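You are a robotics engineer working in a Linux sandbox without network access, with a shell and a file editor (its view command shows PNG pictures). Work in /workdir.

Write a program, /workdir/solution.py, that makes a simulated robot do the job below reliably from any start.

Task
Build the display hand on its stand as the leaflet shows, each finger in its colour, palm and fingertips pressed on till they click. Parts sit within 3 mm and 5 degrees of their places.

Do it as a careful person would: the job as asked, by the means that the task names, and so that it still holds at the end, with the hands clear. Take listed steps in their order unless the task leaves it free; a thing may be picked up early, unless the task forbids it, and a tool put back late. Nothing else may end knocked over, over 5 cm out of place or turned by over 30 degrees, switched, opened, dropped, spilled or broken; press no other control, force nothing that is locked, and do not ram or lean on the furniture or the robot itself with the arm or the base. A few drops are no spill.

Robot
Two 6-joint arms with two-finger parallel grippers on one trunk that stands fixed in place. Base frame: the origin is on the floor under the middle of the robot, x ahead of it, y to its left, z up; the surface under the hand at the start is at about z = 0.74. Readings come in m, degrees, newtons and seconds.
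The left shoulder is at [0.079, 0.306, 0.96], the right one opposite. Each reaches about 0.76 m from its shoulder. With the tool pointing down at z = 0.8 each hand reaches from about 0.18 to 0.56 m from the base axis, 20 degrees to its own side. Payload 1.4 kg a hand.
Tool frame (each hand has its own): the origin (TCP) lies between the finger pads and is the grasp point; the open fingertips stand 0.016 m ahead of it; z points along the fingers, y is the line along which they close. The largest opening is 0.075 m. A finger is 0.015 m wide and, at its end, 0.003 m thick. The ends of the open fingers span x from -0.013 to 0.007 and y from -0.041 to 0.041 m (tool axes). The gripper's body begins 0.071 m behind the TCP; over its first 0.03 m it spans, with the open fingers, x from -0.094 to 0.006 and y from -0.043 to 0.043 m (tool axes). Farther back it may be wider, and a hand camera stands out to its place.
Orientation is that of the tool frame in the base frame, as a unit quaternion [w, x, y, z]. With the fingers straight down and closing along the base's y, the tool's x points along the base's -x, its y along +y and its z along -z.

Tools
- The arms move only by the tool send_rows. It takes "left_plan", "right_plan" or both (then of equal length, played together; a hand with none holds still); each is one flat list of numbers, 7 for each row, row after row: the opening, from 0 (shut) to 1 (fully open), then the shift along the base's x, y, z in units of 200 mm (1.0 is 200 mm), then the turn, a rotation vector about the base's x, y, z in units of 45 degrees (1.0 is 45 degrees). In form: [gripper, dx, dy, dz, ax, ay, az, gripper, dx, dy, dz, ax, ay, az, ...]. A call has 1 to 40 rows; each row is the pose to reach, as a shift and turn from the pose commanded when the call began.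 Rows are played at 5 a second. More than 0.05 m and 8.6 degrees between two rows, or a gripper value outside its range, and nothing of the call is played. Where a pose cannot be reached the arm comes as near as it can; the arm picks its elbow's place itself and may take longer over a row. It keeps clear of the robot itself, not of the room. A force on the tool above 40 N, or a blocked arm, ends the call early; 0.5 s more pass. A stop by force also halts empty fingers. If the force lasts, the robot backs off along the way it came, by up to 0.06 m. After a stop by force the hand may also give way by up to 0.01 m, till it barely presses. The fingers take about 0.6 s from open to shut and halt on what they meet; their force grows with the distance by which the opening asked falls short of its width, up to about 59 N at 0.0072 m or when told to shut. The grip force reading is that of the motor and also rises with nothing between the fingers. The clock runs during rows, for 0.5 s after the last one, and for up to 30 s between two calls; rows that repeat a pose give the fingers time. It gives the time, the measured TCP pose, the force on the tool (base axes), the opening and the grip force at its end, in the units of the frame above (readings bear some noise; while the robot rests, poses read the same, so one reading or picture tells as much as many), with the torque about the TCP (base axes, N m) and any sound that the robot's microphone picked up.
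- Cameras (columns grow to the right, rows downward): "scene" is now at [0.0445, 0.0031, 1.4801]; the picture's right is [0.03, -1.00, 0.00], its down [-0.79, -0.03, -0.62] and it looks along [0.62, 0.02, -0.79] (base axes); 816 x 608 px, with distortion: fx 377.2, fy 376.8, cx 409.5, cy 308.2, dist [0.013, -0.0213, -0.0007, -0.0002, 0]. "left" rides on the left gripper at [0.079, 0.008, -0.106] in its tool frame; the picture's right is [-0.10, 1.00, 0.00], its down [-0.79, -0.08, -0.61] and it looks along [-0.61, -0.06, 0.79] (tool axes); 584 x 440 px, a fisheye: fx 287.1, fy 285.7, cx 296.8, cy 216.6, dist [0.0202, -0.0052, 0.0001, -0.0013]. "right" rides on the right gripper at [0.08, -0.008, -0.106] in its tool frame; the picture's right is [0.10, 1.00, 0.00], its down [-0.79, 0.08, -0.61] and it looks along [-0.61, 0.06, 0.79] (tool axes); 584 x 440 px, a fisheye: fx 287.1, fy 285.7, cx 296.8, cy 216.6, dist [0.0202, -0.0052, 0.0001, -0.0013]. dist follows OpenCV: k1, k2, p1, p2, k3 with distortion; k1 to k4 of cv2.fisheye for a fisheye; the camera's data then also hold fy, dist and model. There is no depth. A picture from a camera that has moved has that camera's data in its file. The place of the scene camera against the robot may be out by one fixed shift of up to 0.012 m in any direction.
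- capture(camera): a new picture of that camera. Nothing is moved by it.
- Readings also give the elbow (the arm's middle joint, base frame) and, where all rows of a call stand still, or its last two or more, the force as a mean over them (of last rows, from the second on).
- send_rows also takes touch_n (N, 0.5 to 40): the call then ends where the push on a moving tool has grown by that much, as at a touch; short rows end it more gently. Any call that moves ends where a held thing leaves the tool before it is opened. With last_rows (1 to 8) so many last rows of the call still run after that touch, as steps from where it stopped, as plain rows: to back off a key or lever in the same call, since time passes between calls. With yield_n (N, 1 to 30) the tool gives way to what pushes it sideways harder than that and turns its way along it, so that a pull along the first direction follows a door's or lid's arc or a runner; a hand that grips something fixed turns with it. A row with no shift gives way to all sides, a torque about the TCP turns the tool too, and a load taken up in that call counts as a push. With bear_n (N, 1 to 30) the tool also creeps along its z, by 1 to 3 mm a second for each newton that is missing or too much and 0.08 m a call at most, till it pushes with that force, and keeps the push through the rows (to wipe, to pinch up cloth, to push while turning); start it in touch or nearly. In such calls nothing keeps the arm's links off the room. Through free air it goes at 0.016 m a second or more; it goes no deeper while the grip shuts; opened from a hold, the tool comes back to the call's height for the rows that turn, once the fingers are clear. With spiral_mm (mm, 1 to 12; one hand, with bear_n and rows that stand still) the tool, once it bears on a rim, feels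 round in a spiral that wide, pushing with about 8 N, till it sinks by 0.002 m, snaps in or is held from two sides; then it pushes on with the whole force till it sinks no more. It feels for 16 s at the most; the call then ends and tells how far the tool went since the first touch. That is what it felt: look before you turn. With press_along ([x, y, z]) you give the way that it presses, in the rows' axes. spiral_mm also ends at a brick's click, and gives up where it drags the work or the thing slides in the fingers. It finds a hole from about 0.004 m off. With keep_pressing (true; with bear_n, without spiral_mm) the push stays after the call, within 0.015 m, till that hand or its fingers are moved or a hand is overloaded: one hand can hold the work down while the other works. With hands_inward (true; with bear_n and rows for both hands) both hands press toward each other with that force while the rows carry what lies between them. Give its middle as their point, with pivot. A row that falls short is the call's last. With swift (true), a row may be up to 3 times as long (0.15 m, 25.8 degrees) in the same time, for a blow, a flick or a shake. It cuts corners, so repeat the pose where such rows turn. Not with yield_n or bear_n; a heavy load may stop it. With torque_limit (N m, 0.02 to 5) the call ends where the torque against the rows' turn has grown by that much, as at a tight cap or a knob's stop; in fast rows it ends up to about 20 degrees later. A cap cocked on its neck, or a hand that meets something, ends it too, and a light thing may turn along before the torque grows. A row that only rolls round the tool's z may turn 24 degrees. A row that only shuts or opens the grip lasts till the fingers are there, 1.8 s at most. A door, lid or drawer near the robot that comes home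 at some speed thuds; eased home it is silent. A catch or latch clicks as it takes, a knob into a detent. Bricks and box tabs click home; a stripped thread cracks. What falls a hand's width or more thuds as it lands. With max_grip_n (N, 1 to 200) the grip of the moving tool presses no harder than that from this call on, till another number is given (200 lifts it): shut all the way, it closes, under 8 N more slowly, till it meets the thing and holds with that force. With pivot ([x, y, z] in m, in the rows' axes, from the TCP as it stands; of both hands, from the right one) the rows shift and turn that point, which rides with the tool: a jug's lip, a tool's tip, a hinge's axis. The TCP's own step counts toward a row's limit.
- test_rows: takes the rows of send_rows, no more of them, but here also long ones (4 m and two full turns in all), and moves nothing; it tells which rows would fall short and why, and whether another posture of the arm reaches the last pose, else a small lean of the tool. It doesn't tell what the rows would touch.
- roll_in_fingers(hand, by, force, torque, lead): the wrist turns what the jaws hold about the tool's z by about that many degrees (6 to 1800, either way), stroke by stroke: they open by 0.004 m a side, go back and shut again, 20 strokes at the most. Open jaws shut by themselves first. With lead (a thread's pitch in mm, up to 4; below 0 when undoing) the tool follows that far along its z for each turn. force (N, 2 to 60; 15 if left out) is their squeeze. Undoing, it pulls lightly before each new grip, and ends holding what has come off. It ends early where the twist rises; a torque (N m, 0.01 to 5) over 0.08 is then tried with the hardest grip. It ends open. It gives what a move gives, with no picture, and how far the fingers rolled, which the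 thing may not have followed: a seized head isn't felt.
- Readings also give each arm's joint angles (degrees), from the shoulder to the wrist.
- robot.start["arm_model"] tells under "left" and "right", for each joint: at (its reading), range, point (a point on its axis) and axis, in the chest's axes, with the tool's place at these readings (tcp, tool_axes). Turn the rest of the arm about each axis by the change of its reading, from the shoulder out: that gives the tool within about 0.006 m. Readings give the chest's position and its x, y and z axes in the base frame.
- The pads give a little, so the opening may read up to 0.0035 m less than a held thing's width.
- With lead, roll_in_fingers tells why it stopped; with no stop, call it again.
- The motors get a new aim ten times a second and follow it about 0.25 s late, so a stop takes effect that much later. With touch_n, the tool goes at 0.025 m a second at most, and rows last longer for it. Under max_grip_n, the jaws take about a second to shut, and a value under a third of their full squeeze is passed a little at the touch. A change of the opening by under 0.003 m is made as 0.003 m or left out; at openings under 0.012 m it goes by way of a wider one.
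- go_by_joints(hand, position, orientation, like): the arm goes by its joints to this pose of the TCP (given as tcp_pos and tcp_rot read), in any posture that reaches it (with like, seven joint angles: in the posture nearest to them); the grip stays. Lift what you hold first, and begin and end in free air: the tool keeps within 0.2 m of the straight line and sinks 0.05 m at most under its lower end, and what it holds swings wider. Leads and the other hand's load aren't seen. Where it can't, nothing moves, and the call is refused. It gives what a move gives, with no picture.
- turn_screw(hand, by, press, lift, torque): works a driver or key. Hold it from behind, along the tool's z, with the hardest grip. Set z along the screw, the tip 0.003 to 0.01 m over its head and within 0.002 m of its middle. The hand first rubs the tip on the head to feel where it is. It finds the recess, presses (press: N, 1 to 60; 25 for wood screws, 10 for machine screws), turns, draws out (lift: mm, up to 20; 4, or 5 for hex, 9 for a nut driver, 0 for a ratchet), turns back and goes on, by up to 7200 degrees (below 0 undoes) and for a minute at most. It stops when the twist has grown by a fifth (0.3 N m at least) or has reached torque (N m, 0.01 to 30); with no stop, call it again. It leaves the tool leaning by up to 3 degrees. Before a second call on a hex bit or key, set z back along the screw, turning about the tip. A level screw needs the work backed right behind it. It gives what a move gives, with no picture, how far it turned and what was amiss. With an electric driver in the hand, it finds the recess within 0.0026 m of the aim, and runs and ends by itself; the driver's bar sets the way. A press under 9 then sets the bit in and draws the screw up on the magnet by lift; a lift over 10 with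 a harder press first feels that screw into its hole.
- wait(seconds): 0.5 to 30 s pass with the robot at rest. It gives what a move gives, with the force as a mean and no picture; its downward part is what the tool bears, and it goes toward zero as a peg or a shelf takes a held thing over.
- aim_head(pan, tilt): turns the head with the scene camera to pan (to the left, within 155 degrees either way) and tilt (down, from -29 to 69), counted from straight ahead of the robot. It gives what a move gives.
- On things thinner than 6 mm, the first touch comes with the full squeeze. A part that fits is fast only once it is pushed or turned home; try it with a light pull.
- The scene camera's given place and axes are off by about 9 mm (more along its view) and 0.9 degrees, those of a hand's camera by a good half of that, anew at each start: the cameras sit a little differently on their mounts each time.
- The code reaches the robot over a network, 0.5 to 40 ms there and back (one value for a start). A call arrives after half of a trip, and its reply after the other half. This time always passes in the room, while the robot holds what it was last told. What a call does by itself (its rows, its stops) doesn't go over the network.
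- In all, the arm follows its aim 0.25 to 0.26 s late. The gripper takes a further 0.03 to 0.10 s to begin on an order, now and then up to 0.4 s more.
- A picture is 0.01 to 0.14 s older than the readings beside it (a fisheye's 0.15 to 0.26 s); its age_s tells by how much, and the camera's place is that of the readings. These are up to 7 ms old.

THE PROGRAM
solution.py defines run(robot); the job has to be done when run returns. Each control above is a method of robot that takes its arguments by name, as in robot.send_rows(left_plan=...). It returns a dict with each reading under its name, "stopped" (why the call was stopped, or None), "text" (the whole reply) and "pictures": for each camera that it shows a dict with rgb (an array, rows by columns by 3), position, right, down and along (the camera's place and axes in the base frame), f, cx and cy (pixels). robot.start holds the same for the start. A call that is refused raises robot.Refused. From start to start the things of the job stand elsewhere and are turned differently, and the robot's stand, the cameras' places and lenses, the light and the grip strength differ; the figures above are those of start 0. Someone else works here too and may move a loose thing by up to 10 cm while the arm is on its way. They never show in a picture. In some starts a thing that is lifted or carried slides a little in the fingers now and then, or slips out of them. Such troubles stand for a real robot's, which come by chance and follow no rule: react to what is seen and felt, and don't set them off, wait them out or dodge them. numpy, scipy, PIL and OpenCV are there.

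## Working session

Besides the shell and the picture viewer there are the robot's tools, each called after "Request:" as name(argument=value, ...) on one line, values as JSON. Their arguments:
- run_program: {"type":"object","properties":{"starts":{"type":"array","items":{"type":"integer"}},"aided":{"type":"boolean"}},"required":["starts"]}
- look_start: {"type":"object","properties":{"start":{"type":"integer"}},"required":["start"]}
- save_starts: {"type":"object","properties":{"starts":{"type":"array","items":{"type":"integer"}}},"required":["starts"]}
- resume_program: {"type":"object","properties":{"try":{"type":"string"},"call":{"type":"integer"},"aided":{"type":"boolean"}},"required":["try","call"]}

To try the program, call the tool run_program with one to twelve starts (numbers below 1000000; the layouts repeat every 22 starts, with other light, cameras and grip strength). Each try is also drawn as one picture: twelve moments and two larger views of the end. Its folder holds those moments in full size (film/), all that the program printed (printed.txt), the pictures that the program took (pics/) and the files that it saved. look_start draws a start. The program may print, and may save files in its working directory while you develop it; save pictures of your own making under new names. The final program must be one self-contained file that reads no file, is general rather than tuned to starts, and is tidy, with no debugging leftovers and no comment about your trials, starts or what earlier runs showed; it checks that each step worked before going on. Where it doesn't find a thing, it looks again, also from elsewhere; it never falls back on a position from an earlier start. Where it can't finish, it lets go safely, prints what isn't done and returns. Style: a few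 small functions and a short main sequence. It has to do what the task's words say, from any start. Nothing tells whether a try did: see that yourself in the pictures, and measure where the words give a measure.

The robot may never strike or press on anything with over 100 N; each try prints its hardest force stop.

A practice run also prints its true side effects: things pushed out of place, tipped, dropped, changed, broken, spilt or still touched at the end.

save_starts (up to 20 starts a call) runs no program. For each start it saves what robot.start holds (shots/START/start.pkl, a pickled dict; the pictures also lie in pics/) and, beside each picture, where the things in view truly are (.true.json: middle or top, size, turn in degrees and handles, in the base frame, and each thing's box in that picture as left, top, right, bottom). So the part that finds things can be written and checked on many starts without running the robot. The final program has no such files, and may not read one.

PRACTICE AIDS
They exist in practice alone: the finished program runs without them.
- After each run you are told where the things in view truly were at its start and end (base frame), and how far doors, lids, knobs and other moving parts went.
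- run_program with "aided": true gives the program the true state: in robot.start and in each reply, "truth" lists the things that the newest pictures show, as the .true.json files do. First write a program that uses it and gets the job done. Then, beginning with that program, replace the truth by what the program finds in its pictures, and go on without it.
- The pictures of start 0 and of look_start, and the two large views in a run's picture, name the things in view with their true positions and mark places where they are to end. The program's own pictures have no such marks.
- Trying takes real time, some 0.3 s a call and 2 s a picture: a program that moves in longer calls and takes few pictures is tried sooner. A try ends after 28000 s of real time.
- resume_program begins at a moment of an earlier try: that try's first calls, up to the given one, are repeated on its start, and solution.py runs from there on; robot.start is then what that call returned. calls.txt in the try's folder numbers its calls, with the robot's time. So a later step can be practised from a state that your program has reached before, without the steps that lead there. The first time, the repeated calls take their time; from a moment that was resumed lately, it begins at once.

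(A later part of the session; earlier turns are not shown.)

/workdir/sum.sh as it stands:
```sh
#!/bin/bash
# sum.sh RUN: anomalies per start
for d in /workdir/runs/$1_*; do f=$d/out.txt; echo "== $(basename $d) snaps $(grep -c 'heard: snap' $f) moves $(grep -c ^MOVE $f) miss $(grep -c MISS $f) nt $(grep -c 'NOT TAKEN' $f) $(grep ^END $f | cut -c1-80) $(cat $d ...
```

```bash
cd /workdir && ./sum.sh 053 2>&1 | head -80; wc -l src/*.py
```

```text
== 053_start165 snaps 6 moves 19 miss 1 nt 0 END [] 
 fingertip 4 r60 seat -12 | click False pushes 9:10.7,17:10.3
 fingertip 4 r60 seat -12 | MISS (0, 0) [-0.33 -0.45 10.33] [0.3, 2.1, 0.8]
== 053_start166 snaps 6 moves 19 miss 0 nt 0 END [] 
== 053_start168 snaps 6 moves 23 miss 2 nt 3 END [] 
 palm l30 seat 0 cost | MISS (0, 0) [ 2.37 0.18 22.61] [1.5, 0.3, 4.4]
 fingertip 1 l60 seat 12 | click False pushes 9:10.9,17:10.4
 fingertip 1 l60 seat 12 | MISS (0, 0) [ 0.69 0.19 10.39] [4.3, -2.1, 1.8]
== 053_start173 snaps 6 moves 26 miss 6 nt 4 END [] 
 fingertip 5 r60 seat -12 | click False pushes 9:-9.6
 fingertip 5 r60 seat -12 | MISS (0, 0) [-6. 5.15 -9.56] [2.0, 0.0, -0.7]
 fingertip 5 r60 seat -12 | click False pushes 9:-28.8
 fingertip 5 r60 seat -12 | MISS (0, 0) [-18.02 18.66 -28.76] [0.2, 0.5, -0.5]
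 fingertip 5 r60 seat -12 | click False pushes 9:-13.8
 fingertip 5 r60 seat -12 | MISS (0, 2.5) [-10.75 11.96 -13.77] [-2.9, -1.8, 0.3]
 fingertip 5 r60 seat -12 | click False pushes 9:-10.2
 fingertip 5 r60 seat -12 | MISS (0, -2.5) [ -6.3 3.11 -10.19] [-1.2, -1.4, -0.9]
 fingertip 5 r60 seat -12 | click False pushes 9:-10.5
 fingertip 5 r60 seat -12 | MISS (2.5, 0) [ -6.01 4.69 -10.53] [-3.6, -1.4, 0.0]
 fingertip 5 r60 seat -12 | click False pushes 9:-10.4
 fingertip 5 r60 seat -12 | MISS (-2.5, 0) [ -8.81 5.79 -10.39] [3.0, 1.1, 1.4]
== 053_start175 snaps 6 moves 21 miss 0 nt 0 END [] 
== 053_start182 snaps 0 moves 0 miss 0 nt 0 END ['cuff', 'wrist ring', 'palm', 'long orange segment', 'long red segment', 's Stopped: a part doesn't go on. Not fitted: cuff, wrist ring, palm, long orange segment, long red segment, long yellow segment, long green segment, long purple segment, short red segment, short yellow segment, short green segment, short purple segment, fingertip, fingertip, fingertip, fingertip, fingertip.
== 053_start186 snaps 6 moves 17 miss 0 nt 0 END [] 
== 053_start204 snaps 6 moves 20 miss 0 nt 1 END [] 
  194 src/a_base.py
  630 src/b_see.py
  284 src/c_move.py
  202 src/d_plan.py
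  444 src/e_job.py
 1754 total
```

```bash
cd /workdir && cat src/e_job.py src/d_plan.py
```

```text
# ---------------------------------------------------------------- the job

# Poses for the right hand from which its camera surveys the table: x, y, z, yaw, lean.
VIEWS = [(0.28, -0.32, 0.95, 0, 0), (0.32, -0.12, 0.97, 60, 5), (0.44, -0.2, 0.99, -25, 25), (0.36, -0.34, 0.94, 40, -5)]
# Where a part is tried, in mm from its pin, till it goes on.
SEARCH = [(0, 0), (0, 0), (0, 2.5), (0, -2.5), (2.5, 0), (-2.5, 0)]
# Rounds of pushes, in newtons, for the parts that have to click.
PUSHES = {"palm": [(9, 22, 28, 33), (28, 33, 36)], "fingertip": [(9, 17), (17, 22, 28), (22, 28, 33), (28, 33, 33)]}
HAND_ROOM = box((-80, 80), (-22, 22), (55, 205))


class Seat(NamedTuple):
    """Where a part ends on its support, and how far above that it meets its pin (all in mm)."""
    part: str
    support: Thing
    x: float
    z: float
    entry: float

    @property
    def clicks(self):
        return self.part in PUSHES

    def places(self, thing):
        """The palm fits either way round, but its thumb must not end behind the fingers, where no hand gets at it."""
        tight = self.support.name == "palm"
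        spare = 0 if self.clicks else self.entry - (12 if tight else 30)
        poses = [self.support.pose() @ frame(np.array([self.x, 0, self.z]) * MM, turn(z=yaw)) for yaw in (0, np.pi)]
        return [Place(T, (self.entry + 20) * MM, spare * MM, (5 if tight else 14) * MM, 22 * self.clicks, 180 if thing.round else 40)
                for T in (poses[:1] if thing.round else [T for T in poses if T[0, 0] > -0.6])]

    def occupant(self, things):
        return next((thing for thing in things.values() if thing.parent is self.support and thing.name.startswith(self.part)
                     and abs(thing.local()[0, 3] / MM - self.x) < 10), None)


def leaflet(things):
    """The leaflet's steps, each a list of seats."""
    stand, palm, wrist = things["stand"], things["palm"], PLATE + CUFF_HEIGHT
    steps = [[Seat(part, stand, 0, z, TENON_TOP - z)]
             for part, z in (("cuff", PLATE), ("wrist ring", wrist), ("palm", wrist + RING_HEIGHT))]
    steps += [[Seat(f"{kind} {colour} segment", palm, x, foot + sum(lengths[:row]), sum(lengths[row:]) + PIN_STUB)
               for colour, (x, foot, lengths) in DIGITS.items() if row < len(lengths)] for row, kind in enumerate(("long", "short"))]
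    tips = [Seat("fingertip", palm, x, foot + sum(lengths), PIN_STUB) for x, foot, lengths in DIGITS.values()]
    return steps + [sorted(tips, key=lambda seat: seat.z)]


class Shifted(Exception):
    """The stand is no longer where a move was planned for."""


class Threading:
    """Brings a held part down its pin to target, its final pose on the support."""

    def __init__(self, arm, seat, target, way):
        self.arm, self.thing, self.seat, self.target, self.way, self.entry = arm, arm.load, seat, target, way, seat.entry * MM

    def confirm_plan(self):
        if np.linalg.norm((self.seat.support.pose() @ self.target - self.way.place.T)[:3, 3]) > 25 * MM:
            raise Shifted

    def look(self, camera):
        shown = self.arm.world.look(camera)
        self.confirm_plan()
        return shown

    def approach(self):
        self.confirm_plan()
        self.arm.travel(self.way.hover)
        self.thing.unsettle(1)
        self.look(self.arm.hand)

    def offset(self):
        return (inverse(self.seat.support.pose() @ self.target) @ self.thing.pose())[:3, 3]

    def beside_pin(self):
        return np.linalg.norm(self.offset()[:2]) > 5 * MM

    def tool_at(self, offset):
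        """The tool's pose with the part upright at an offset from its target."""
        return self.seat.support.pose() @ self.target @ frame(offset) @ inverse(self.thing.local())

    def go_to(self, height):
        self.arm.line(self.tool_at(height * UP))

    def align(self, aside):
        """Corrects the part's place and lean just over the pin by the pictures; true if it is seen to be there."""
        def support_shown():
            return self.seat.support.bearer() in map(Thing.bearer, shown)

        shown = set()
        for _ in range(4):
            self.thing.unsettle(0.3)
            shown.update(self.look(self.arm.hand))
            if self.seat.clicks or not support_shown():
                shown.update(self.look("scene"))
            leans = self.thing.pose()[2, 2] < np.cos(2.5 * DEG)
            if leans:
                self.go_to(self.entry + 7 * MM)
            mouth = self.tool_at(np.r_[np.multiply(aside, MM), self.entry])
            distances = self.arm.nudge(self.thing.local()[:3, 3], mouth, 0.9 * MM, dipping=True)
            if distances[0] < 0.9 * MM and not leans:
                break
        return distances[-1] < 3 * MM and support_shown() and (self.thing.round or self.thing in shown)

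    def press_home(self):
        """Pushes ever harder till the part clicks, unless it strays or isn't on its pin."""
        start = self.offset()[:2]
        for forces in PUSHES[self.seat.part]:
            for force in forces:
                if self.arm.push(self.tool_at(np.r_[start, self.offset()[2]]), force):
                    return True
                if np.linalg.norm(self.offset()[:2] - start) > 5 * MM or self.offset()[2] < -4 * MM:
                    return False
            if self.offset()[2] > self.entry - 3.5 * MM:
                return False
            self.arm.regrip()
        return False

    def attempt(self, aside):
        """True if the part went down its pin as far as planned and, where it has to, clicked."""
        if self.offset()[2] < self.entry - 2 * MM:
            self.go_to(self.entry + 20 * MM)
        self.go_to(self.entry + 7 * MM)
        if not self.align(aside):
            return False
        mouth = self.thing.local()[:3, 3]
        self.arm.dip(mouth, self.offset()[2] - self.entry + 5 * MM)
        if self.offset()[2] > self.entry - 4 * MM:
            self.arm.wiggle(mouth)
        if self.offset()[2] > self.entry + 3 * MM:
            return False
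        if self.seat.entry == PIN_STUB:
            return self.press_home()
        self.go_to(max(self.way.height, self.entry - 15 * MM))
        if self.offset()[2] > self.entry - 6 * MM:
            return False
        self.go_to(self.way.height)
        return not self.seat.clicks or self.press_home()


class Builder:
    """The skills of the job."""

    def __init__(self, robot):
        self.world = World(robot)
        self.things = self.world.things
        self.arms = {hand: Arm(robot, self.world, hand) for hand in SIDE}
        self.area = None

    def use(self, hand):
        """The arm of that hand, with the other one out of its way."""
        for arm in self.arms.values():
            if arm.hand != hand:
                arm.park()
        return self.arms.get(hand)

    def overview(self):
        self.use(None)
        return self.world.look("scene")

    def go_to_view(self, hand, x, y, z, yaw, lean):
        """Brings a hand to one of the views, or a little above it; false if there is no room."""
        arm = self.use(hand)
        for height in (z, z + 0.05):
            q = arm.reach(frame((x, -y * SIDE[hand], height), tool_axes(-yaw * DEG * SIDE[hand], lean * DEG)))
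            if q is not None and arm.room(q, self.world.cloud()) > 0.02:
                arm.travel(q)
                return True
        return False

    def view(self, hand, view):
        if self.go_to_view(hand, *view):
            self.world.look(hand)

    def measure_mount(self, hand):
        """Measures a hand camera's place in the first view in which the fingers stand out well, else in the best one."""
        sights = []
        for view in reversed(VIEWS):
            self.go_to_view(hand, *view)
            sights.append(self.world.sight(hand))
            if sights[-1].measure_mount() > 0.66:
                break
        max(sights, key=Sight.measure_mount).measure_mount()

    def survey(self):
        """Finds the parts, and learns the arms' errors from a few views."""
        self.use(None)
        sight = self.world.sight("scene")
        self.world.fixtures = sight.upright_card()
        sight.study()
        for hand in SIDE:
            self.measure_mount(hand)
            for view in VIEWS:
                self.view(hand, view)
        self.find([self.things["stand"]])
        self.area = ConvexHull([t.middle()[:2] for t in self.things.values() if t.known]).equations
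        for thing in self.things.values():
            thing.may_lie = True

    def find(self, things):
        """Looks with the head and then with the hands till the place of one of these things is known."""
        def found():
            return [thing for thing in things if thing.known and not thing.lost]

        for look in [self.overview] + [partial(self.view, hand, view) for hand, view in itertools.product(SIDE, VIEWS)] + [self.overview]:
            if not found():
                look()
        if not found():
            raise Stuck(f"the {things[0].name} can't be found")
        return found()

    def stops(self, thing, avoiding=None):
        """Places on a few empty spots among the parts, handy for either arm or for both."""
        grid = np.mgrid[0.2:0.7:0.015, -0.6:0.6:0.015].reshape(2, -1).T
        grid = grid[(grid @ self.area[:, :2].T + self.area[:, 2]).max(1) < 0]
        room = cKDTree(self.world.cloud(thing)[:, :2]).query(grid)[0]
        for other, distance in [(self.things["stand"], 0.1)] + [(avoiding, 0.22)] * bool(avoiding):
            room = np.minimum(room, np.linalg.norm(grid - other.middle()[:2], axis=1) - distance)
        room -= abs(thing.skin[:, 0]).max()
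        far = np.array([np.linalg.norm(grid - shoulder(hand)[:2], axis=1) for hand in SIDE])
        spots, free = [], room > min(0.025, room.max() / 2)
        for unhandy in (abs(far - 0.38).max(0), *abs(far - 0.38), abs(far - 0.38).max(0), *abs(far - 0.3)):
            if free.any():
                spots.append(grid[free][(np.minimum(room, 0.08) - 0.5 * unhandy)[free].argmax()])
                free &= np.linalg.norm(grid - spots[-1], axis=1) > 0.06
        return [Place(frame(np.r_[spot, 0]) @ rest) for spot in spots for rest in thing.stop_poses()]

    def take(self, arm, move):
        """Picks a thing up; false if it isn't where it was thought to be, or the fingers get no hold of it."""
        def shows():
            return thing in self.world.look(arm.hand) or thing in self.world.look("scene")

        def moved():
            change = inverse(way.place.T) @ thing.pose()
            return np.linalg.norm(change[:3, 3]) > 5 * MM or np.linalg.norm(rotvec(change)) > 10 * DEG

        def tool():
            return thing.pose() @ inverse(way.place.T) @ way.tool

        thing, way = move.thing, move.take
        _, point, width = move.grip.hold.on(thing)
        arm.opening = min(width + way.place.play, OPEN)
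        arm.travel(way.hover)
        measured = shows()
        if moved():
            return False
        if measured or len(thing.failures) > 1 and not thing.lost:
            arrived = arm.line(raised(tool(), 1 * MM))
            shows()
            if arrived and not moved() and arm.nudge(GRIP_POINT, tool(), 1.5 * MM)[-1] < 4 * MM:
                arm.pick(thing, point, width)
            if not arm.load:
                arm.grip(width + way.place.play)
            arm.rise(way.place.rise)
        if not arm.load:
            thing.failures.append(move.grip)
        self.world.look(arm.hand)
        return bool(arm.load)

    def set_down(self, arm, way, target):
        thing = arm.load
        arm.travel(way.hover)
        thing.unsettle(1)
        self.world.look(arm.hand)
        arm.line(target @ inverse(thing.local()))
        arm.release(way.place.play)
        thing.lay(frame((thing.middle() - apply(way.place.T, thing.solids[0].middle)) * (1, 1, 0)) @ way.place.T, 3)
        arm.rise(way.place.rise)
        self.world.look(arm.hand)

    def thread(self, arm, move, seat, target):
        """Puts the held part on its seat; it stays in the hand if it won't go on, or if the stand has been moved."""
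        thing, way, threading = move.thing, move.put, Threading(arm, seat, target, move.put)
        try:
            threading.approach()
            if not any(map(threading.attempt, SEARCH)):
                thing.failures.append(move.grip)
                threading.go_to(way.place.rise)
                if threading.offset()[2] > threading.entry or threading.beside_pin():
                    return
                print(f"The {thing.name} sticks on its pin and may not be home.")
        except Shifted:
            return
        except Slipped:
            if threading.beside_pin():
                raise
        felt = bool(arm.load)
        arm.release(way.place.play)
        thing.put(seat.support, target, [0.4, 0.4, 6 if seat.clicks and not felt else 2, 0.5, 0.5, 0 if thing.round else 2])
        arm.rise(way.place.rise - way.height)
        if felt:
            self.world.look(arm.hand)
        elif self.unseen([thing]):
            thing.drop()
        elif thing.gap() > 3 * MM:
            thing.put(None, thing.pose(), [1, 1, 1, 1, 1, 1])

    def unseen(self, parts):
        """Looks at fitted parts from before or behind the hand, and gives those that don't show."""
        middle, across = np.mean([part.middle() for part in parts], 0), heading(self.things["stand"].pose()[:3, 1])
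        cloud, views = self.world.cloud(), []
        for arm, yaw, lean in itertools.product(self.arms.values(), range(0, 360, 20), (25, 40)):
            tool = frame(middle, tool_axes(across + yaw * DEG, lean * DEG)) @ frame(-0.12 * UP)
            q = arm.reach(tool)
            if q is not None and arm.room(q, cloud) > 0.02:
                views.append((posture_cost(q, tool) + 2 * np.sin(yaw * DEG) ** 2 - lean / 40, arm.hand, q))
        for _, hand, q in sorted(views, key=lambda view: view[0])[:9:4]:
            if parts:
                self.use(hand).travel(q)
                fits = self.world.look(hand)
                parts = [part for part in parts if fits.get(part, 0) < 0.45 or part.gap() < -4 * MM]
        return parts

    def check(self, seats):
        """True unless a part that was felt to go onto one of these seats doesn't show there but on the table."""
        unseen = self.unseen([seat.occupant(self.things) for seat in seats])
        for part in unseen:
            part.lost = True
            self.overview()
            part.lost = False
            if part.parent:
                print(f"The {part.name} went onto its pin but doesn't show in the pictures.")
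        return all(part.parent for part in unseen)

    def carry(self, move, seat=None):
        """Makes one move, onto a seat or to a stop on the table; a part that doesn't get there is put back."""
        arm, thing = self.use(move.grip.hand), move.thing
        target = move.put.tool @ inverse(move.take.tool) @ move.take.place.T
        on_support = inverse(seat.support.pose()) @ target if seat else None
< truncated lines 333-353 >
... - place)
        if not thing.lost and np.linalg.norm(shift[:3, 3]) < 15 * MM:
            arm.line(shift @ stages[1])
            arm.line(shift @ stages[-1], 0.008)
            arm.rise(HOVER)
            thing.lay(frame((stages[-1] - stages[1])[:3, 3] / 2) @ thing.pose(), 25)
            self.world.look(arm.hand)

    def blocker(self, thing, possible):
        """The nearest loose part that keeps something from being possible for a thing, if any does."""
        others = sorted((t for t in self.world.loose() if t.known and t is not thing), key=lambda t: np.linalg.norm(t.middle() - thing.middle()))
        if possible(self.world.cloud(thing, *others)) and not possible(self.world.cloud(thing)):
            return next(other for n, other in enumerate(others) if possible(self.world.cloud(thing, *others[:n + 1])))

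    def free(self, thing):
        """Gets at a thing that no grip reaches: clears away a neighbour that is in the way, or drags it. False if it can't."""
        arms = self.arms.values()
        blocker = self.blocker(thing, partial(grips_at, arms, thing, thing.pose()))
        if not blocker and (drag := first_drag(arms, thing, self.world.cloud(thing))):
            self.drag(thing, *drag)
            return True
        blocker = blocker or self.blocker(thing, partial(first_drag, arms, thing))
        move = blocker and plan(arms, blocker, self.stops(blocker, thing), [], self.world.cloud(blocker), True)
        if move:
            self.carry(move)
        return bool(move)

    def refresh(self):
        """Looks over the table again if something wasn't where it had been."""
        if any(thing.lost for thing in self.things.values()):
            self.overview()
        self.find([self.things["stand"]])

    def clear_site(self):
        """Fetches the finger parts that the finished hand would make hard to get at."""
        arms, stand = self.arms.values(), self.things["stand"]
        finished = np.vstack([stand.skin, HAND_ROOM.skin(8 * MM)])
        for thing in [t for t in self.world.loose() if t.known and t.radius < 15 * MM and t.round]:
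            for _ in range(5):
                site = np.vstack([self.world.fixtures, apply(stand.pose(), finished)])
                if any(way.cost < 1.2 for way in ways(arms, thing, holds(thing), Place(thing.pose()), site).values()):
                    break
                move = plan(arms, thing, self.stops(thing), [], self.world.cloud(thing), True)
                if move:
                    self.carry(move)
                elif not self.free(thing):
                    break
                self.refresh()
                self.find([thing])

    def parts_for(self, seat):
        return self.find([thing for thing in self.world.loose() if thing.name.startswith(seat.part)])

    def advance(self, seats):
        """Makes one move toward filling one of the seats."""
        self.refresh()
        for askew, seat in itertools.product((False, True), seats):
            parts = self.parts_for(seat)
            goals = seat.places(parts[0])
            for detours in (False, True):
                moves = [plan(self.arms.values(), thing, goals, self.stops(thing) * detours, self.world.cloud(thing), askew) for thing in parts]
                move = min(filter(None, moves), key=lambda m: m.cost, default=None)
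                if move and (detours or move.cost < REGRIP_COST):
                    return self.carry(move, seat if any(move.put.place is goal for goal in goals) else None)
        if not any(self.free(thing) for seat in seats for thing in self.parts_for(seat)):
            raise Stuck(f"the {seats[0].part} can't be reached")

    def empty(self, seats):
        return [seat for seat in seats if not seat.occupant(self.things)]

    def do_step(self, seats):
        """Fills the seats of one step and checks them."""
        for _ in range(10 + 4 * len(seats)):
            if self.empty(seats):
                self.advance(self.empty(seats))
            elif self.check(seats):
                return
        raise Stuck("a part doesn't go on")


def run(robot):
    builder = Builder(robot)
    steps = leaflet(builder.things)
    try:
        builder.survey()
        builder.clear_site()
        for seats in steps:
            builder.do_step(seats)
    except (Stuck, robot.Refused) as trouble:
        print(f"Stopped: {trouble}. Not fitted: {', '.join(seat.part for seat in builder.empty(sum(steps, [])))}.")
    with suppress(Stuck, robot.Refused):
        builder.use(None)


# ---------------------------------------------------------------- planning

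HOVER, DRAG, DRAG_HOVER = 45 * MM, 70 * MM, 25 * MM
SPINS = {spin: frame(R=turn(z=spin * DEG)) for spin in range(0, 360, 15)}
REGRIP_COST = 2.5


class Hold(NamedTuple):
    """A way to hold a thing: across an upright line at x (mm), the fingers leaning from it and, if it lies, askew."""
    x: float
    lean: int
    skew: int = 0

    def on(self, thing):
        """The tool's axes, the point between the pads and the width there, all in the thing's frame."""
        axes = turn(x=self.skew * DEG) @ tool_axes(0, self.lean * DEG)
        if not thing.round:
            top = next(foot + sum(lengths) + PIN_STUB for x, foot, lengths in DIGITS.values() if x == self.x)
            return axes, np.array([self.x, 0, top - 10]) * MM, 2 * PIN_RADIUS * MM
        height = 10 * MM if thing.colour in ("blue", "teal") else max(10 * MM, thing.height - 8 * MM)
        corners = thing.solids[0].corners
        across = corners @ axes[:, 1]
        if not self.skew:
            return axes, height * UP, np.ptp(across)
        contacts = np.array([corners[side * across > (side * across).max() - 0.3 * MM].mean(0) for side in (1, -1)])
        return axes, contacts.mean(0) + axes[:, 2] * np.ptp(contacts @ axes[:, 2]) / 2, np.ptp(across)


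class Grip(NamedTuple):
    """A hold by one hand; a thing that isn't round is also held at a certain spin about the gripped line."""
    hand: str
    hold: Hold
    spin: int

    def likeness(self, other):
        alike = self.hand == other.hand and self.hold.skew == other.hold.skew
        return alike * max(1.5 - abs(self.hold.lean - other.hold.lean) / 30, 0)


class Place(NamedTuple):
    """A pose of a thing, reached straight down from rise above it; it may be let go up to spare too high.

    The fingers open by play there, may have to push down by push newtons, and lean by lean degrees at most.
    """
    T: np.ndarray
    rise: float = HOVER
    spare: float = 0
    play: float = 14 * MM
    push: float = 0
    lean: int = 180


class Way(NamedTuple):
    """How a grip works out at a place: the tool's pose there, the joints above it and the height at which to let go."""
    cost: float
    place: Place
    tool: np.ndarray
    hover: np.ndarray
    height: float


class Move(NamedTuple):
    """The first leg of a thing's route, with the cost of the whole route."""
    cost: float
    thing: Thing
    grip: Grip
    take: Way
    put: Way


def holds(thing, askew=False):
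    if not thing.round:
        return [Hold(x, lean) for x, _, _ in DIGITS.values() if abs(x) < 20 for lean in range(-90, 91, 10)]
    square = [Hold(0, lean) for lean in range(-90, 141 if thing.lies() else 91, 10)]
    skews = [skew for skew in range(0, 360, 30 if askew else 90) if skew % 180 and thing.lies()]
    return square + [Hold(0, lean, skew) for skew in skews for lean in range(90, 141, 10 if askew else 25)]


def posture_cost(q, tool):
    """Grows near the joints' ends and with a slanting tool."""
    margin = np.minimum(q - LOWEST, HIGHEST - q) / DEG
    cramped = np.square(np.clip(1 - margin / (15, 15, 40, 15, 20, 20), 0, 1)).sum()
    return cramped + 0.25 * (np.arccos(-tool[2, 2].clip(-1, 1)) ** 2 + 0.5 * q[4] ** 2 + 0.25 * q[5] ** 2)


def shaft(tool, width, place, cloud, skin):
    """The least height over a place that the tool gets down to in the clear, and its clearance on the way.

    Open, it has to pass the thing's own skin as well as the cloud; shut, nothing else may lie between the fingers.
    """
    lowest, room = None, 1
    for height in np.linspace(place.rise, 0, int(place.rise / (8 * MM)) + 2):
        T = raised(tool, height)
        here = min(clearance(T, width + place.play, np.vstack([cloud, skin]), 3 * MM), clearance(T, width, cloud),
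                   height_over_table(T, 2 * MM))
        if here < (3 if lowest is not None and lowest <= place.spare else 1) * MM and here < place.play / 2 - 0.6 * MM:
            break
        lowest, room = height, min(room, here)
    return lowest, room


def hidden(tool, cloud):
    """Whether points of a cloud lie in the hand camera's line of sight to the fingertips."""
    near = (cloud - apply(tool, GRIP_POINT)) @ tool[:3, :3]
    sight = unit(HAND_CAMERA - GRIP_POINT)
    return ((near @ sight > 10 * MM) & (np.linalg.norm(np.cross(near, sight), axis=1) < 5 * MM)).any()


def edge_on(thing, spin):
    """The cost of a spin at which the hand camera sees little of the palm's face."""
    return 0 if thing.round else 0.3 * np.cos(spin * DEG) ** 8


def tool_poses(thing, hold, place, tipped):
    """By spin, the tool's poses with level jaws. If tipped, a thing that is held far aslant stands on its rim."""
    axes, point, _ = hold.on(thing)
    tilt = np.sign(hold.lean) * np.clip(abs(hold.lean) - (45 if hold.lean > 0 else 30), 0, 20) * DEG * tipped
    line = frame((hold.x * MM, 0, 0))
    held = inverse(line) @ frame(thing.radius * abs(np.sin(tilt)) * UP, turn(y=tilt)) @ frame(point, axes) @ frame(-GRIP_POINT)
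    tools = {spin: place.T @ line @ S @ held for spin, S in SPINS.items() if not (hold.skew and spin)}
    return {spin: T for spin, T in tools.items() if abs(T[2, 1]) < 0.1 and height_over_table(raised(T, place.spare)) > 0}, abs(tilt)


def ways(arms, thing, choices, place, cloud, tipped=False):
    """The best way for each grip that serves at a place."""
    cloud = cloud[np.linalg.norm((cloud - place.T[:3, 3])[:, :2], axis=1) < 0.25]
    skin, found = apply(place.T, thing.skin), {}
    for hold in (hold for hold in choices if abs(hold.lean) <= place.lean):
        tools, tilt = tool_poses(thing, hold, place, tipped)
        for arm in arms:
            reached = [(spin, tool, arm.reach(tool), arm.reach(raised(tool, place.rise))) for spin, tool in tools.items()]
            reached = [(max(posture_cost(q, tool) for q in (low, high)) + edge_on(thing, spin), spin, tool, low, high)
                       for spin, tool, low, high in reached if low is not None and high is not None]
            for cost, spin, tool, low, high in sorted(reached, key=lambda r: r[0]):
                grip = Grip(arm.hand, hold, None if thing.round else spin)
                if grip in found and found[grip].cost <= cost:
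                    break
                body = min(body_clearance(arm.hand, q) for q in (high, low, pushing(arm.hand, low, -place.push * UP)))
                if body < 5 * MM:
                    continue
                height, room = shaft(tool, hold.on(thing)[2], place, cloud, skin)
                if height is not None and height <= place.spare and link_clearance(*forward(arm.hand, low)[1:], np.vstack([cloud, skin])) > 0:
                    cost += np.clip(1 - room / (0.4 * place.play + 1 * MM), 0, 1) + (max(0.035 - body, 0) / 0.018) ** 2
                    cost += 8 * height + tilt + 0.3 * bool(hold.skew) + hidden(raised(tool, place.rise - 13 * MM), cloud)
                    cost += bool(place.push) * (max(40 - min(low[2], high[2]) / DEG, 0) / 5) ** 2  # a straight elbow aims poorly
                    if grip not in found or cost < found[grip].cost:
                        found[grip] = Way(cost, place, tool, high, height)
    return found


def cheapest(offers):
    """Keeps the cheapest way for each grip."""
    return dict(sorted(offers, key=lambda offer: -offer[1].cost))


def plan(arms, thing, goals, stops, cloud, askew=False):
    """The first move of the cheapest route of a thing to one of its goals, by way of stops if need be; or None."""
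    def best():
        moves = [Move(take[g].cost + put[g].cost + sum(map(g.likeness, thing.failures)), thing, g, take[g], put[g])
                 for g in take if g in put]
        return min(moves, key=lambda move: move.cost, default=None)

    take = ways(arms, thing, holds(thing, askew), Place(thing.pose()), cloud)
    choices = list(dict.fromkeys(holds(thing) + [grip.hold for grip in take]))
    put = cheapest(offer for goal in goals for offer in ways(arms, thing, choices, goal, cloud).items()) if take else {}
    if put and stops and not (best() and best().cost < REGRIP_COST):
        leave = [ways(arms, thing, choices, stop, cloud) for stop in stops]
        arrive = [ways(arms, thing, choices, stop, cloud, True) if thing.round and stop.T[2, 2] > 0.5 else w for stop, w in zip(stops, leave)]
        for _ in range(3):
            onward = [min((w[g].cost + put[g].cost for g in w if g in put), default=None) for w in leave]
            put = cheapest(list(put.items()) + [(grip, way._replace(cost=way.cost + REGRIP_COST + rest))
                                                for w, rest in zip(arrive, onward) if rest is not None for grip, way in w.items()])
    return best()


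def grips_at(arms, thing, T, cloud):
    return ways(arms, thing, holds(thing, askew=True), Place(T), cloud)


def drags(arms, thing, cloud):
    """The ways to draw a thing along with shut fingertips: first to where it can be gripped, then toward the table's middle."""
    top = np.r_[thing.middle()[:2], apply(thing.pose(), thing.skin)[:, 2].max() - 7 * MM]
    inward = heading((0.4, 0.5 * top[1]) - top[:2])
    pulls = [turn(z=inward + aside * DEG)[:, 0] for aside in (0, 20, -20, 40, -40, 65, -65, 90, -90)]
    useful = [pull for pull in pulls if grips_at(arms, thing, frame(0.7 * DRAG * pull) @ thing.pose(), cloud)]
    for some, beyond, hooking in itertools.product((useful, pulls[:5]), (1.2, 0.6, 0, -0.3, -0.6), (True, False)):
        for pull, lean, roll, arm in itertools.product(some, range(34, 65, 5), (0, 90, -90), arms):
            axes = tool_axes(heading(-pull if hooking else top - shoulder(arm.hand)), lean * DEG) @ turn(z=roll * DEG)
            tool = frame(top - beyond * thing.radius * pull, axes) @ frame(-16 * MM * UP)
            stages = [raised(tool, DRAG_HOVER)] + [frame(share * DRAG * pull) @ tool for share in np.linspace(0, 1, 5)]
            postures = (arm.reach(T, 0) for T in stages)
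            if height_over_table(tool, 2 * MM) > 0 and all(q is not None and body_clearance(arm.hand, q) > 8 * MM for q in postures):
                yield arm, stages


def first_drag(arms, thing, cloud):
    def clear(arm, T):
        return clearance(T, 2 * thing.radius, cloud, 3 * MM) > 3 * MM and link_clearance(*forward(arm.hand, arm.reach(T, 0))[1:], cloud) > 0

    return next(((arm, stages) for arm, stages in drags(arms, thing, cloud) if all(clear(arm, T) for T in stages)), None)
```

View /workdir/runs/053_start182/film.png

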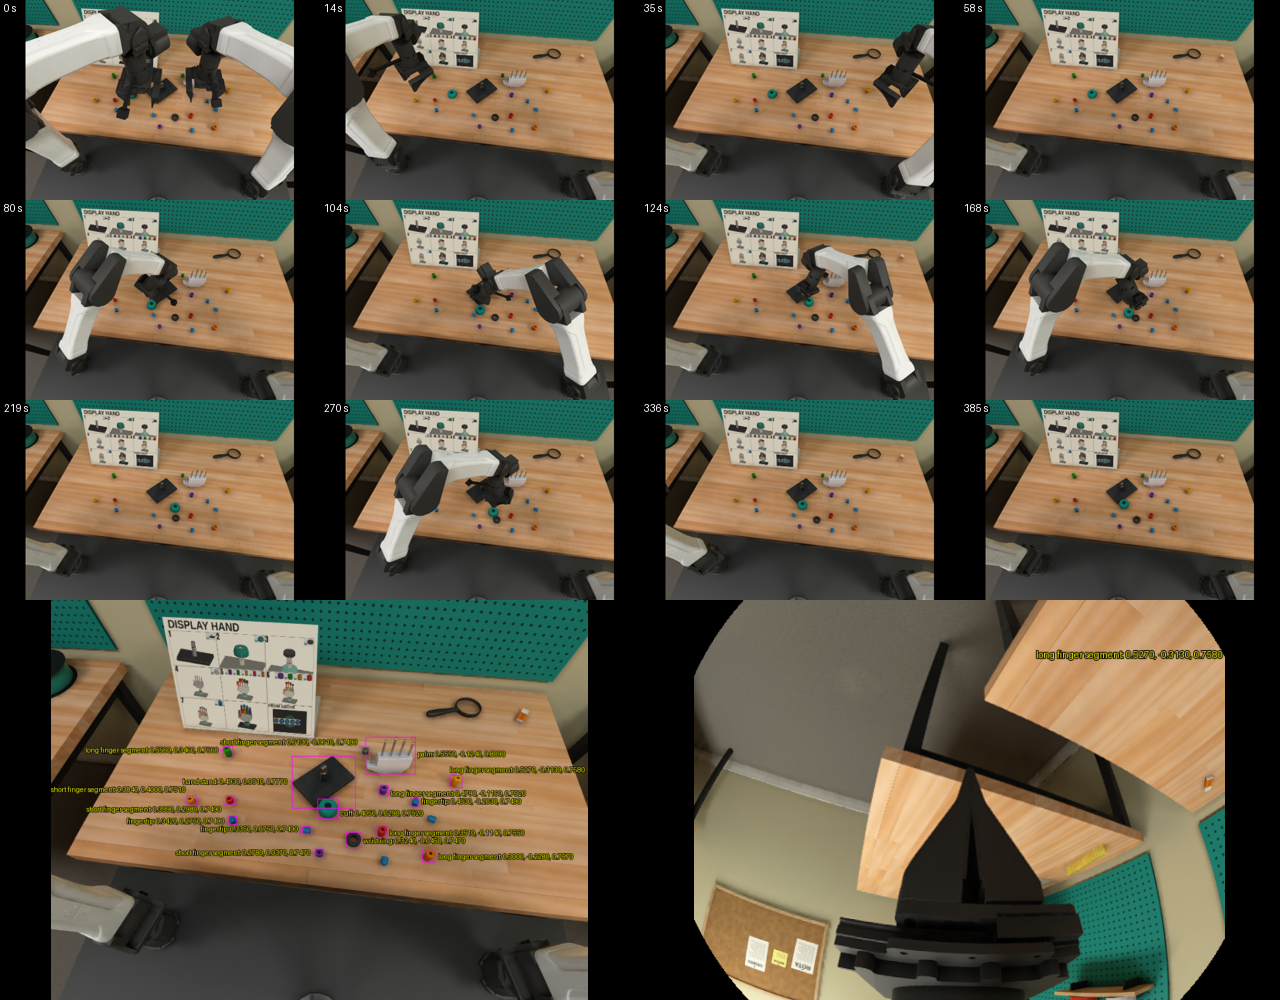

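```bash
cd /workdir && cat off.py; cat mk.sh; sed -n 325,360p src/e_job.py; cat runs/053_start182/printed.txt | tail -30
```

```text
import glob
for f in sorted(glob.glob('/workdir/src/*.py')): exec(compile(open(f).read(),f,'exec'))
exec(open('/workdir/dbg.py').read())
from mont import mont
class Fake:
    Refused=Exception
    def __init__(s,st): s.start=pickle.load(open(f'/workdir/shots/{st}/start.pkl','rb'))
import json,os
class Run:
    """A finished run: at(n) gives the world before look n and its Sight."""
    def __init__(s,name):
        s.dir=sorted(glob.glob(f'/workdir/runs/{name}*'))[0]; s.log=pickle.load(open(s.dir+'/log.pkl','rb')); s.start=s.log[0][2]; s.b=Builder(s); s.w=s.b.world
    def shot(s,call,cam):
        if not call: return s.start['pictures'][cam]
        d=dict(s.log[call][2]['pictures'][cam]); k=sum(e[0]=='capture' for e in s.log[:call]); d['rgb']=cv2.imread(sorted(glob.glob(f'{s.dir}/pics/*.png'),key=lambda f:int(os.path.basename(f).split('_')[0]))[3+k])[...,::-1]; return d
    def at(s,n):
        sn,call,cam=pickle.load(open(f'{s.dir}/snap/{n:03d}.pkl','rb')); restore(s.w,sn); s.call=call; s.cam=cam
        for a in s.b.arms.values(): a.aim=a.model.q
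        return s.w.sight(cam)
    def capture(s,camera): return {'pictures':{camera:s.shot(s.call,camera)}}
    def looks(s): return range(1,len(os.listdir(s.dir+'/snap'))+1)
def P(*a): print(*a)
#!/bin/bash
# mk.sh [experiment.py]: builds the development solution.py
cd /workdir; cat src/*.py dbg.py shapefit.py $1 dev.py > solution.py; python3 -m py_compile solution.py
                print(f"The {part.name} went onto its pin but doesn't show in the pictures.")
        return all(part.parent for part in unseen)

    def carry(self, move, seat=None):
        """Makes one move, onto a seat or to a stop on the table; a part that doesn't get there is put back."""
        arm, thing = self.use(move.grip.hand), move.thing
        target = move.put.tool @ inverse(move.take.tool) @ move.take.place.T
        on_support = inverse(seat.support.pose()) @ target if seat else None
        try:
            try:
                if self.take(arm, move):
                    self.thread(arm, move, seat, on_support) if seat else self.set_down(arm, move.put, target)
            finally:
                if arm.load:
                    self.set_down(arm, move.take, move.take.place.T)
                    self.overview()
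        except Slipped:
            arm.release(5 * MM)
            thing.drop()
            arm.rise(20 * MM)
            self.world.robot.wait(seconds=3)

    def drag(self, thing, arm, stages):
        """Draws a thing along under the shut fingertips."""
        place = thing.middle()
        self.use(arm.hand).opening = 0
        arm.travel(arm.reach(stages[0], 0))
        self.world.look(arm.hand)
        shift = frame(thing.middle() - place)
        if not thing.lost and np.linalg.norm(shift[:3, 3]) < 15 * MM:
            arm.line(shift @ stages[1])
            arm.line(shift @ stages[-1], 0.008)
            arm.rise(HOVER)
            thing.lay(frame((stages[-1] - stages[1])[:3, 3] / 2) @ thing.pose(), 25)
            self.world.look(arm.hand)

Stopped: a part doesn't go on. Not fitted: cuff, wrist ring, palm, long orange segment, long red segment, long yellow segment, long green segment, long purple segment, short red segment, short yellow segment, short green segment, short purple segment, fingertip, fingertip, fingertip, fingertip, fingertip.
```

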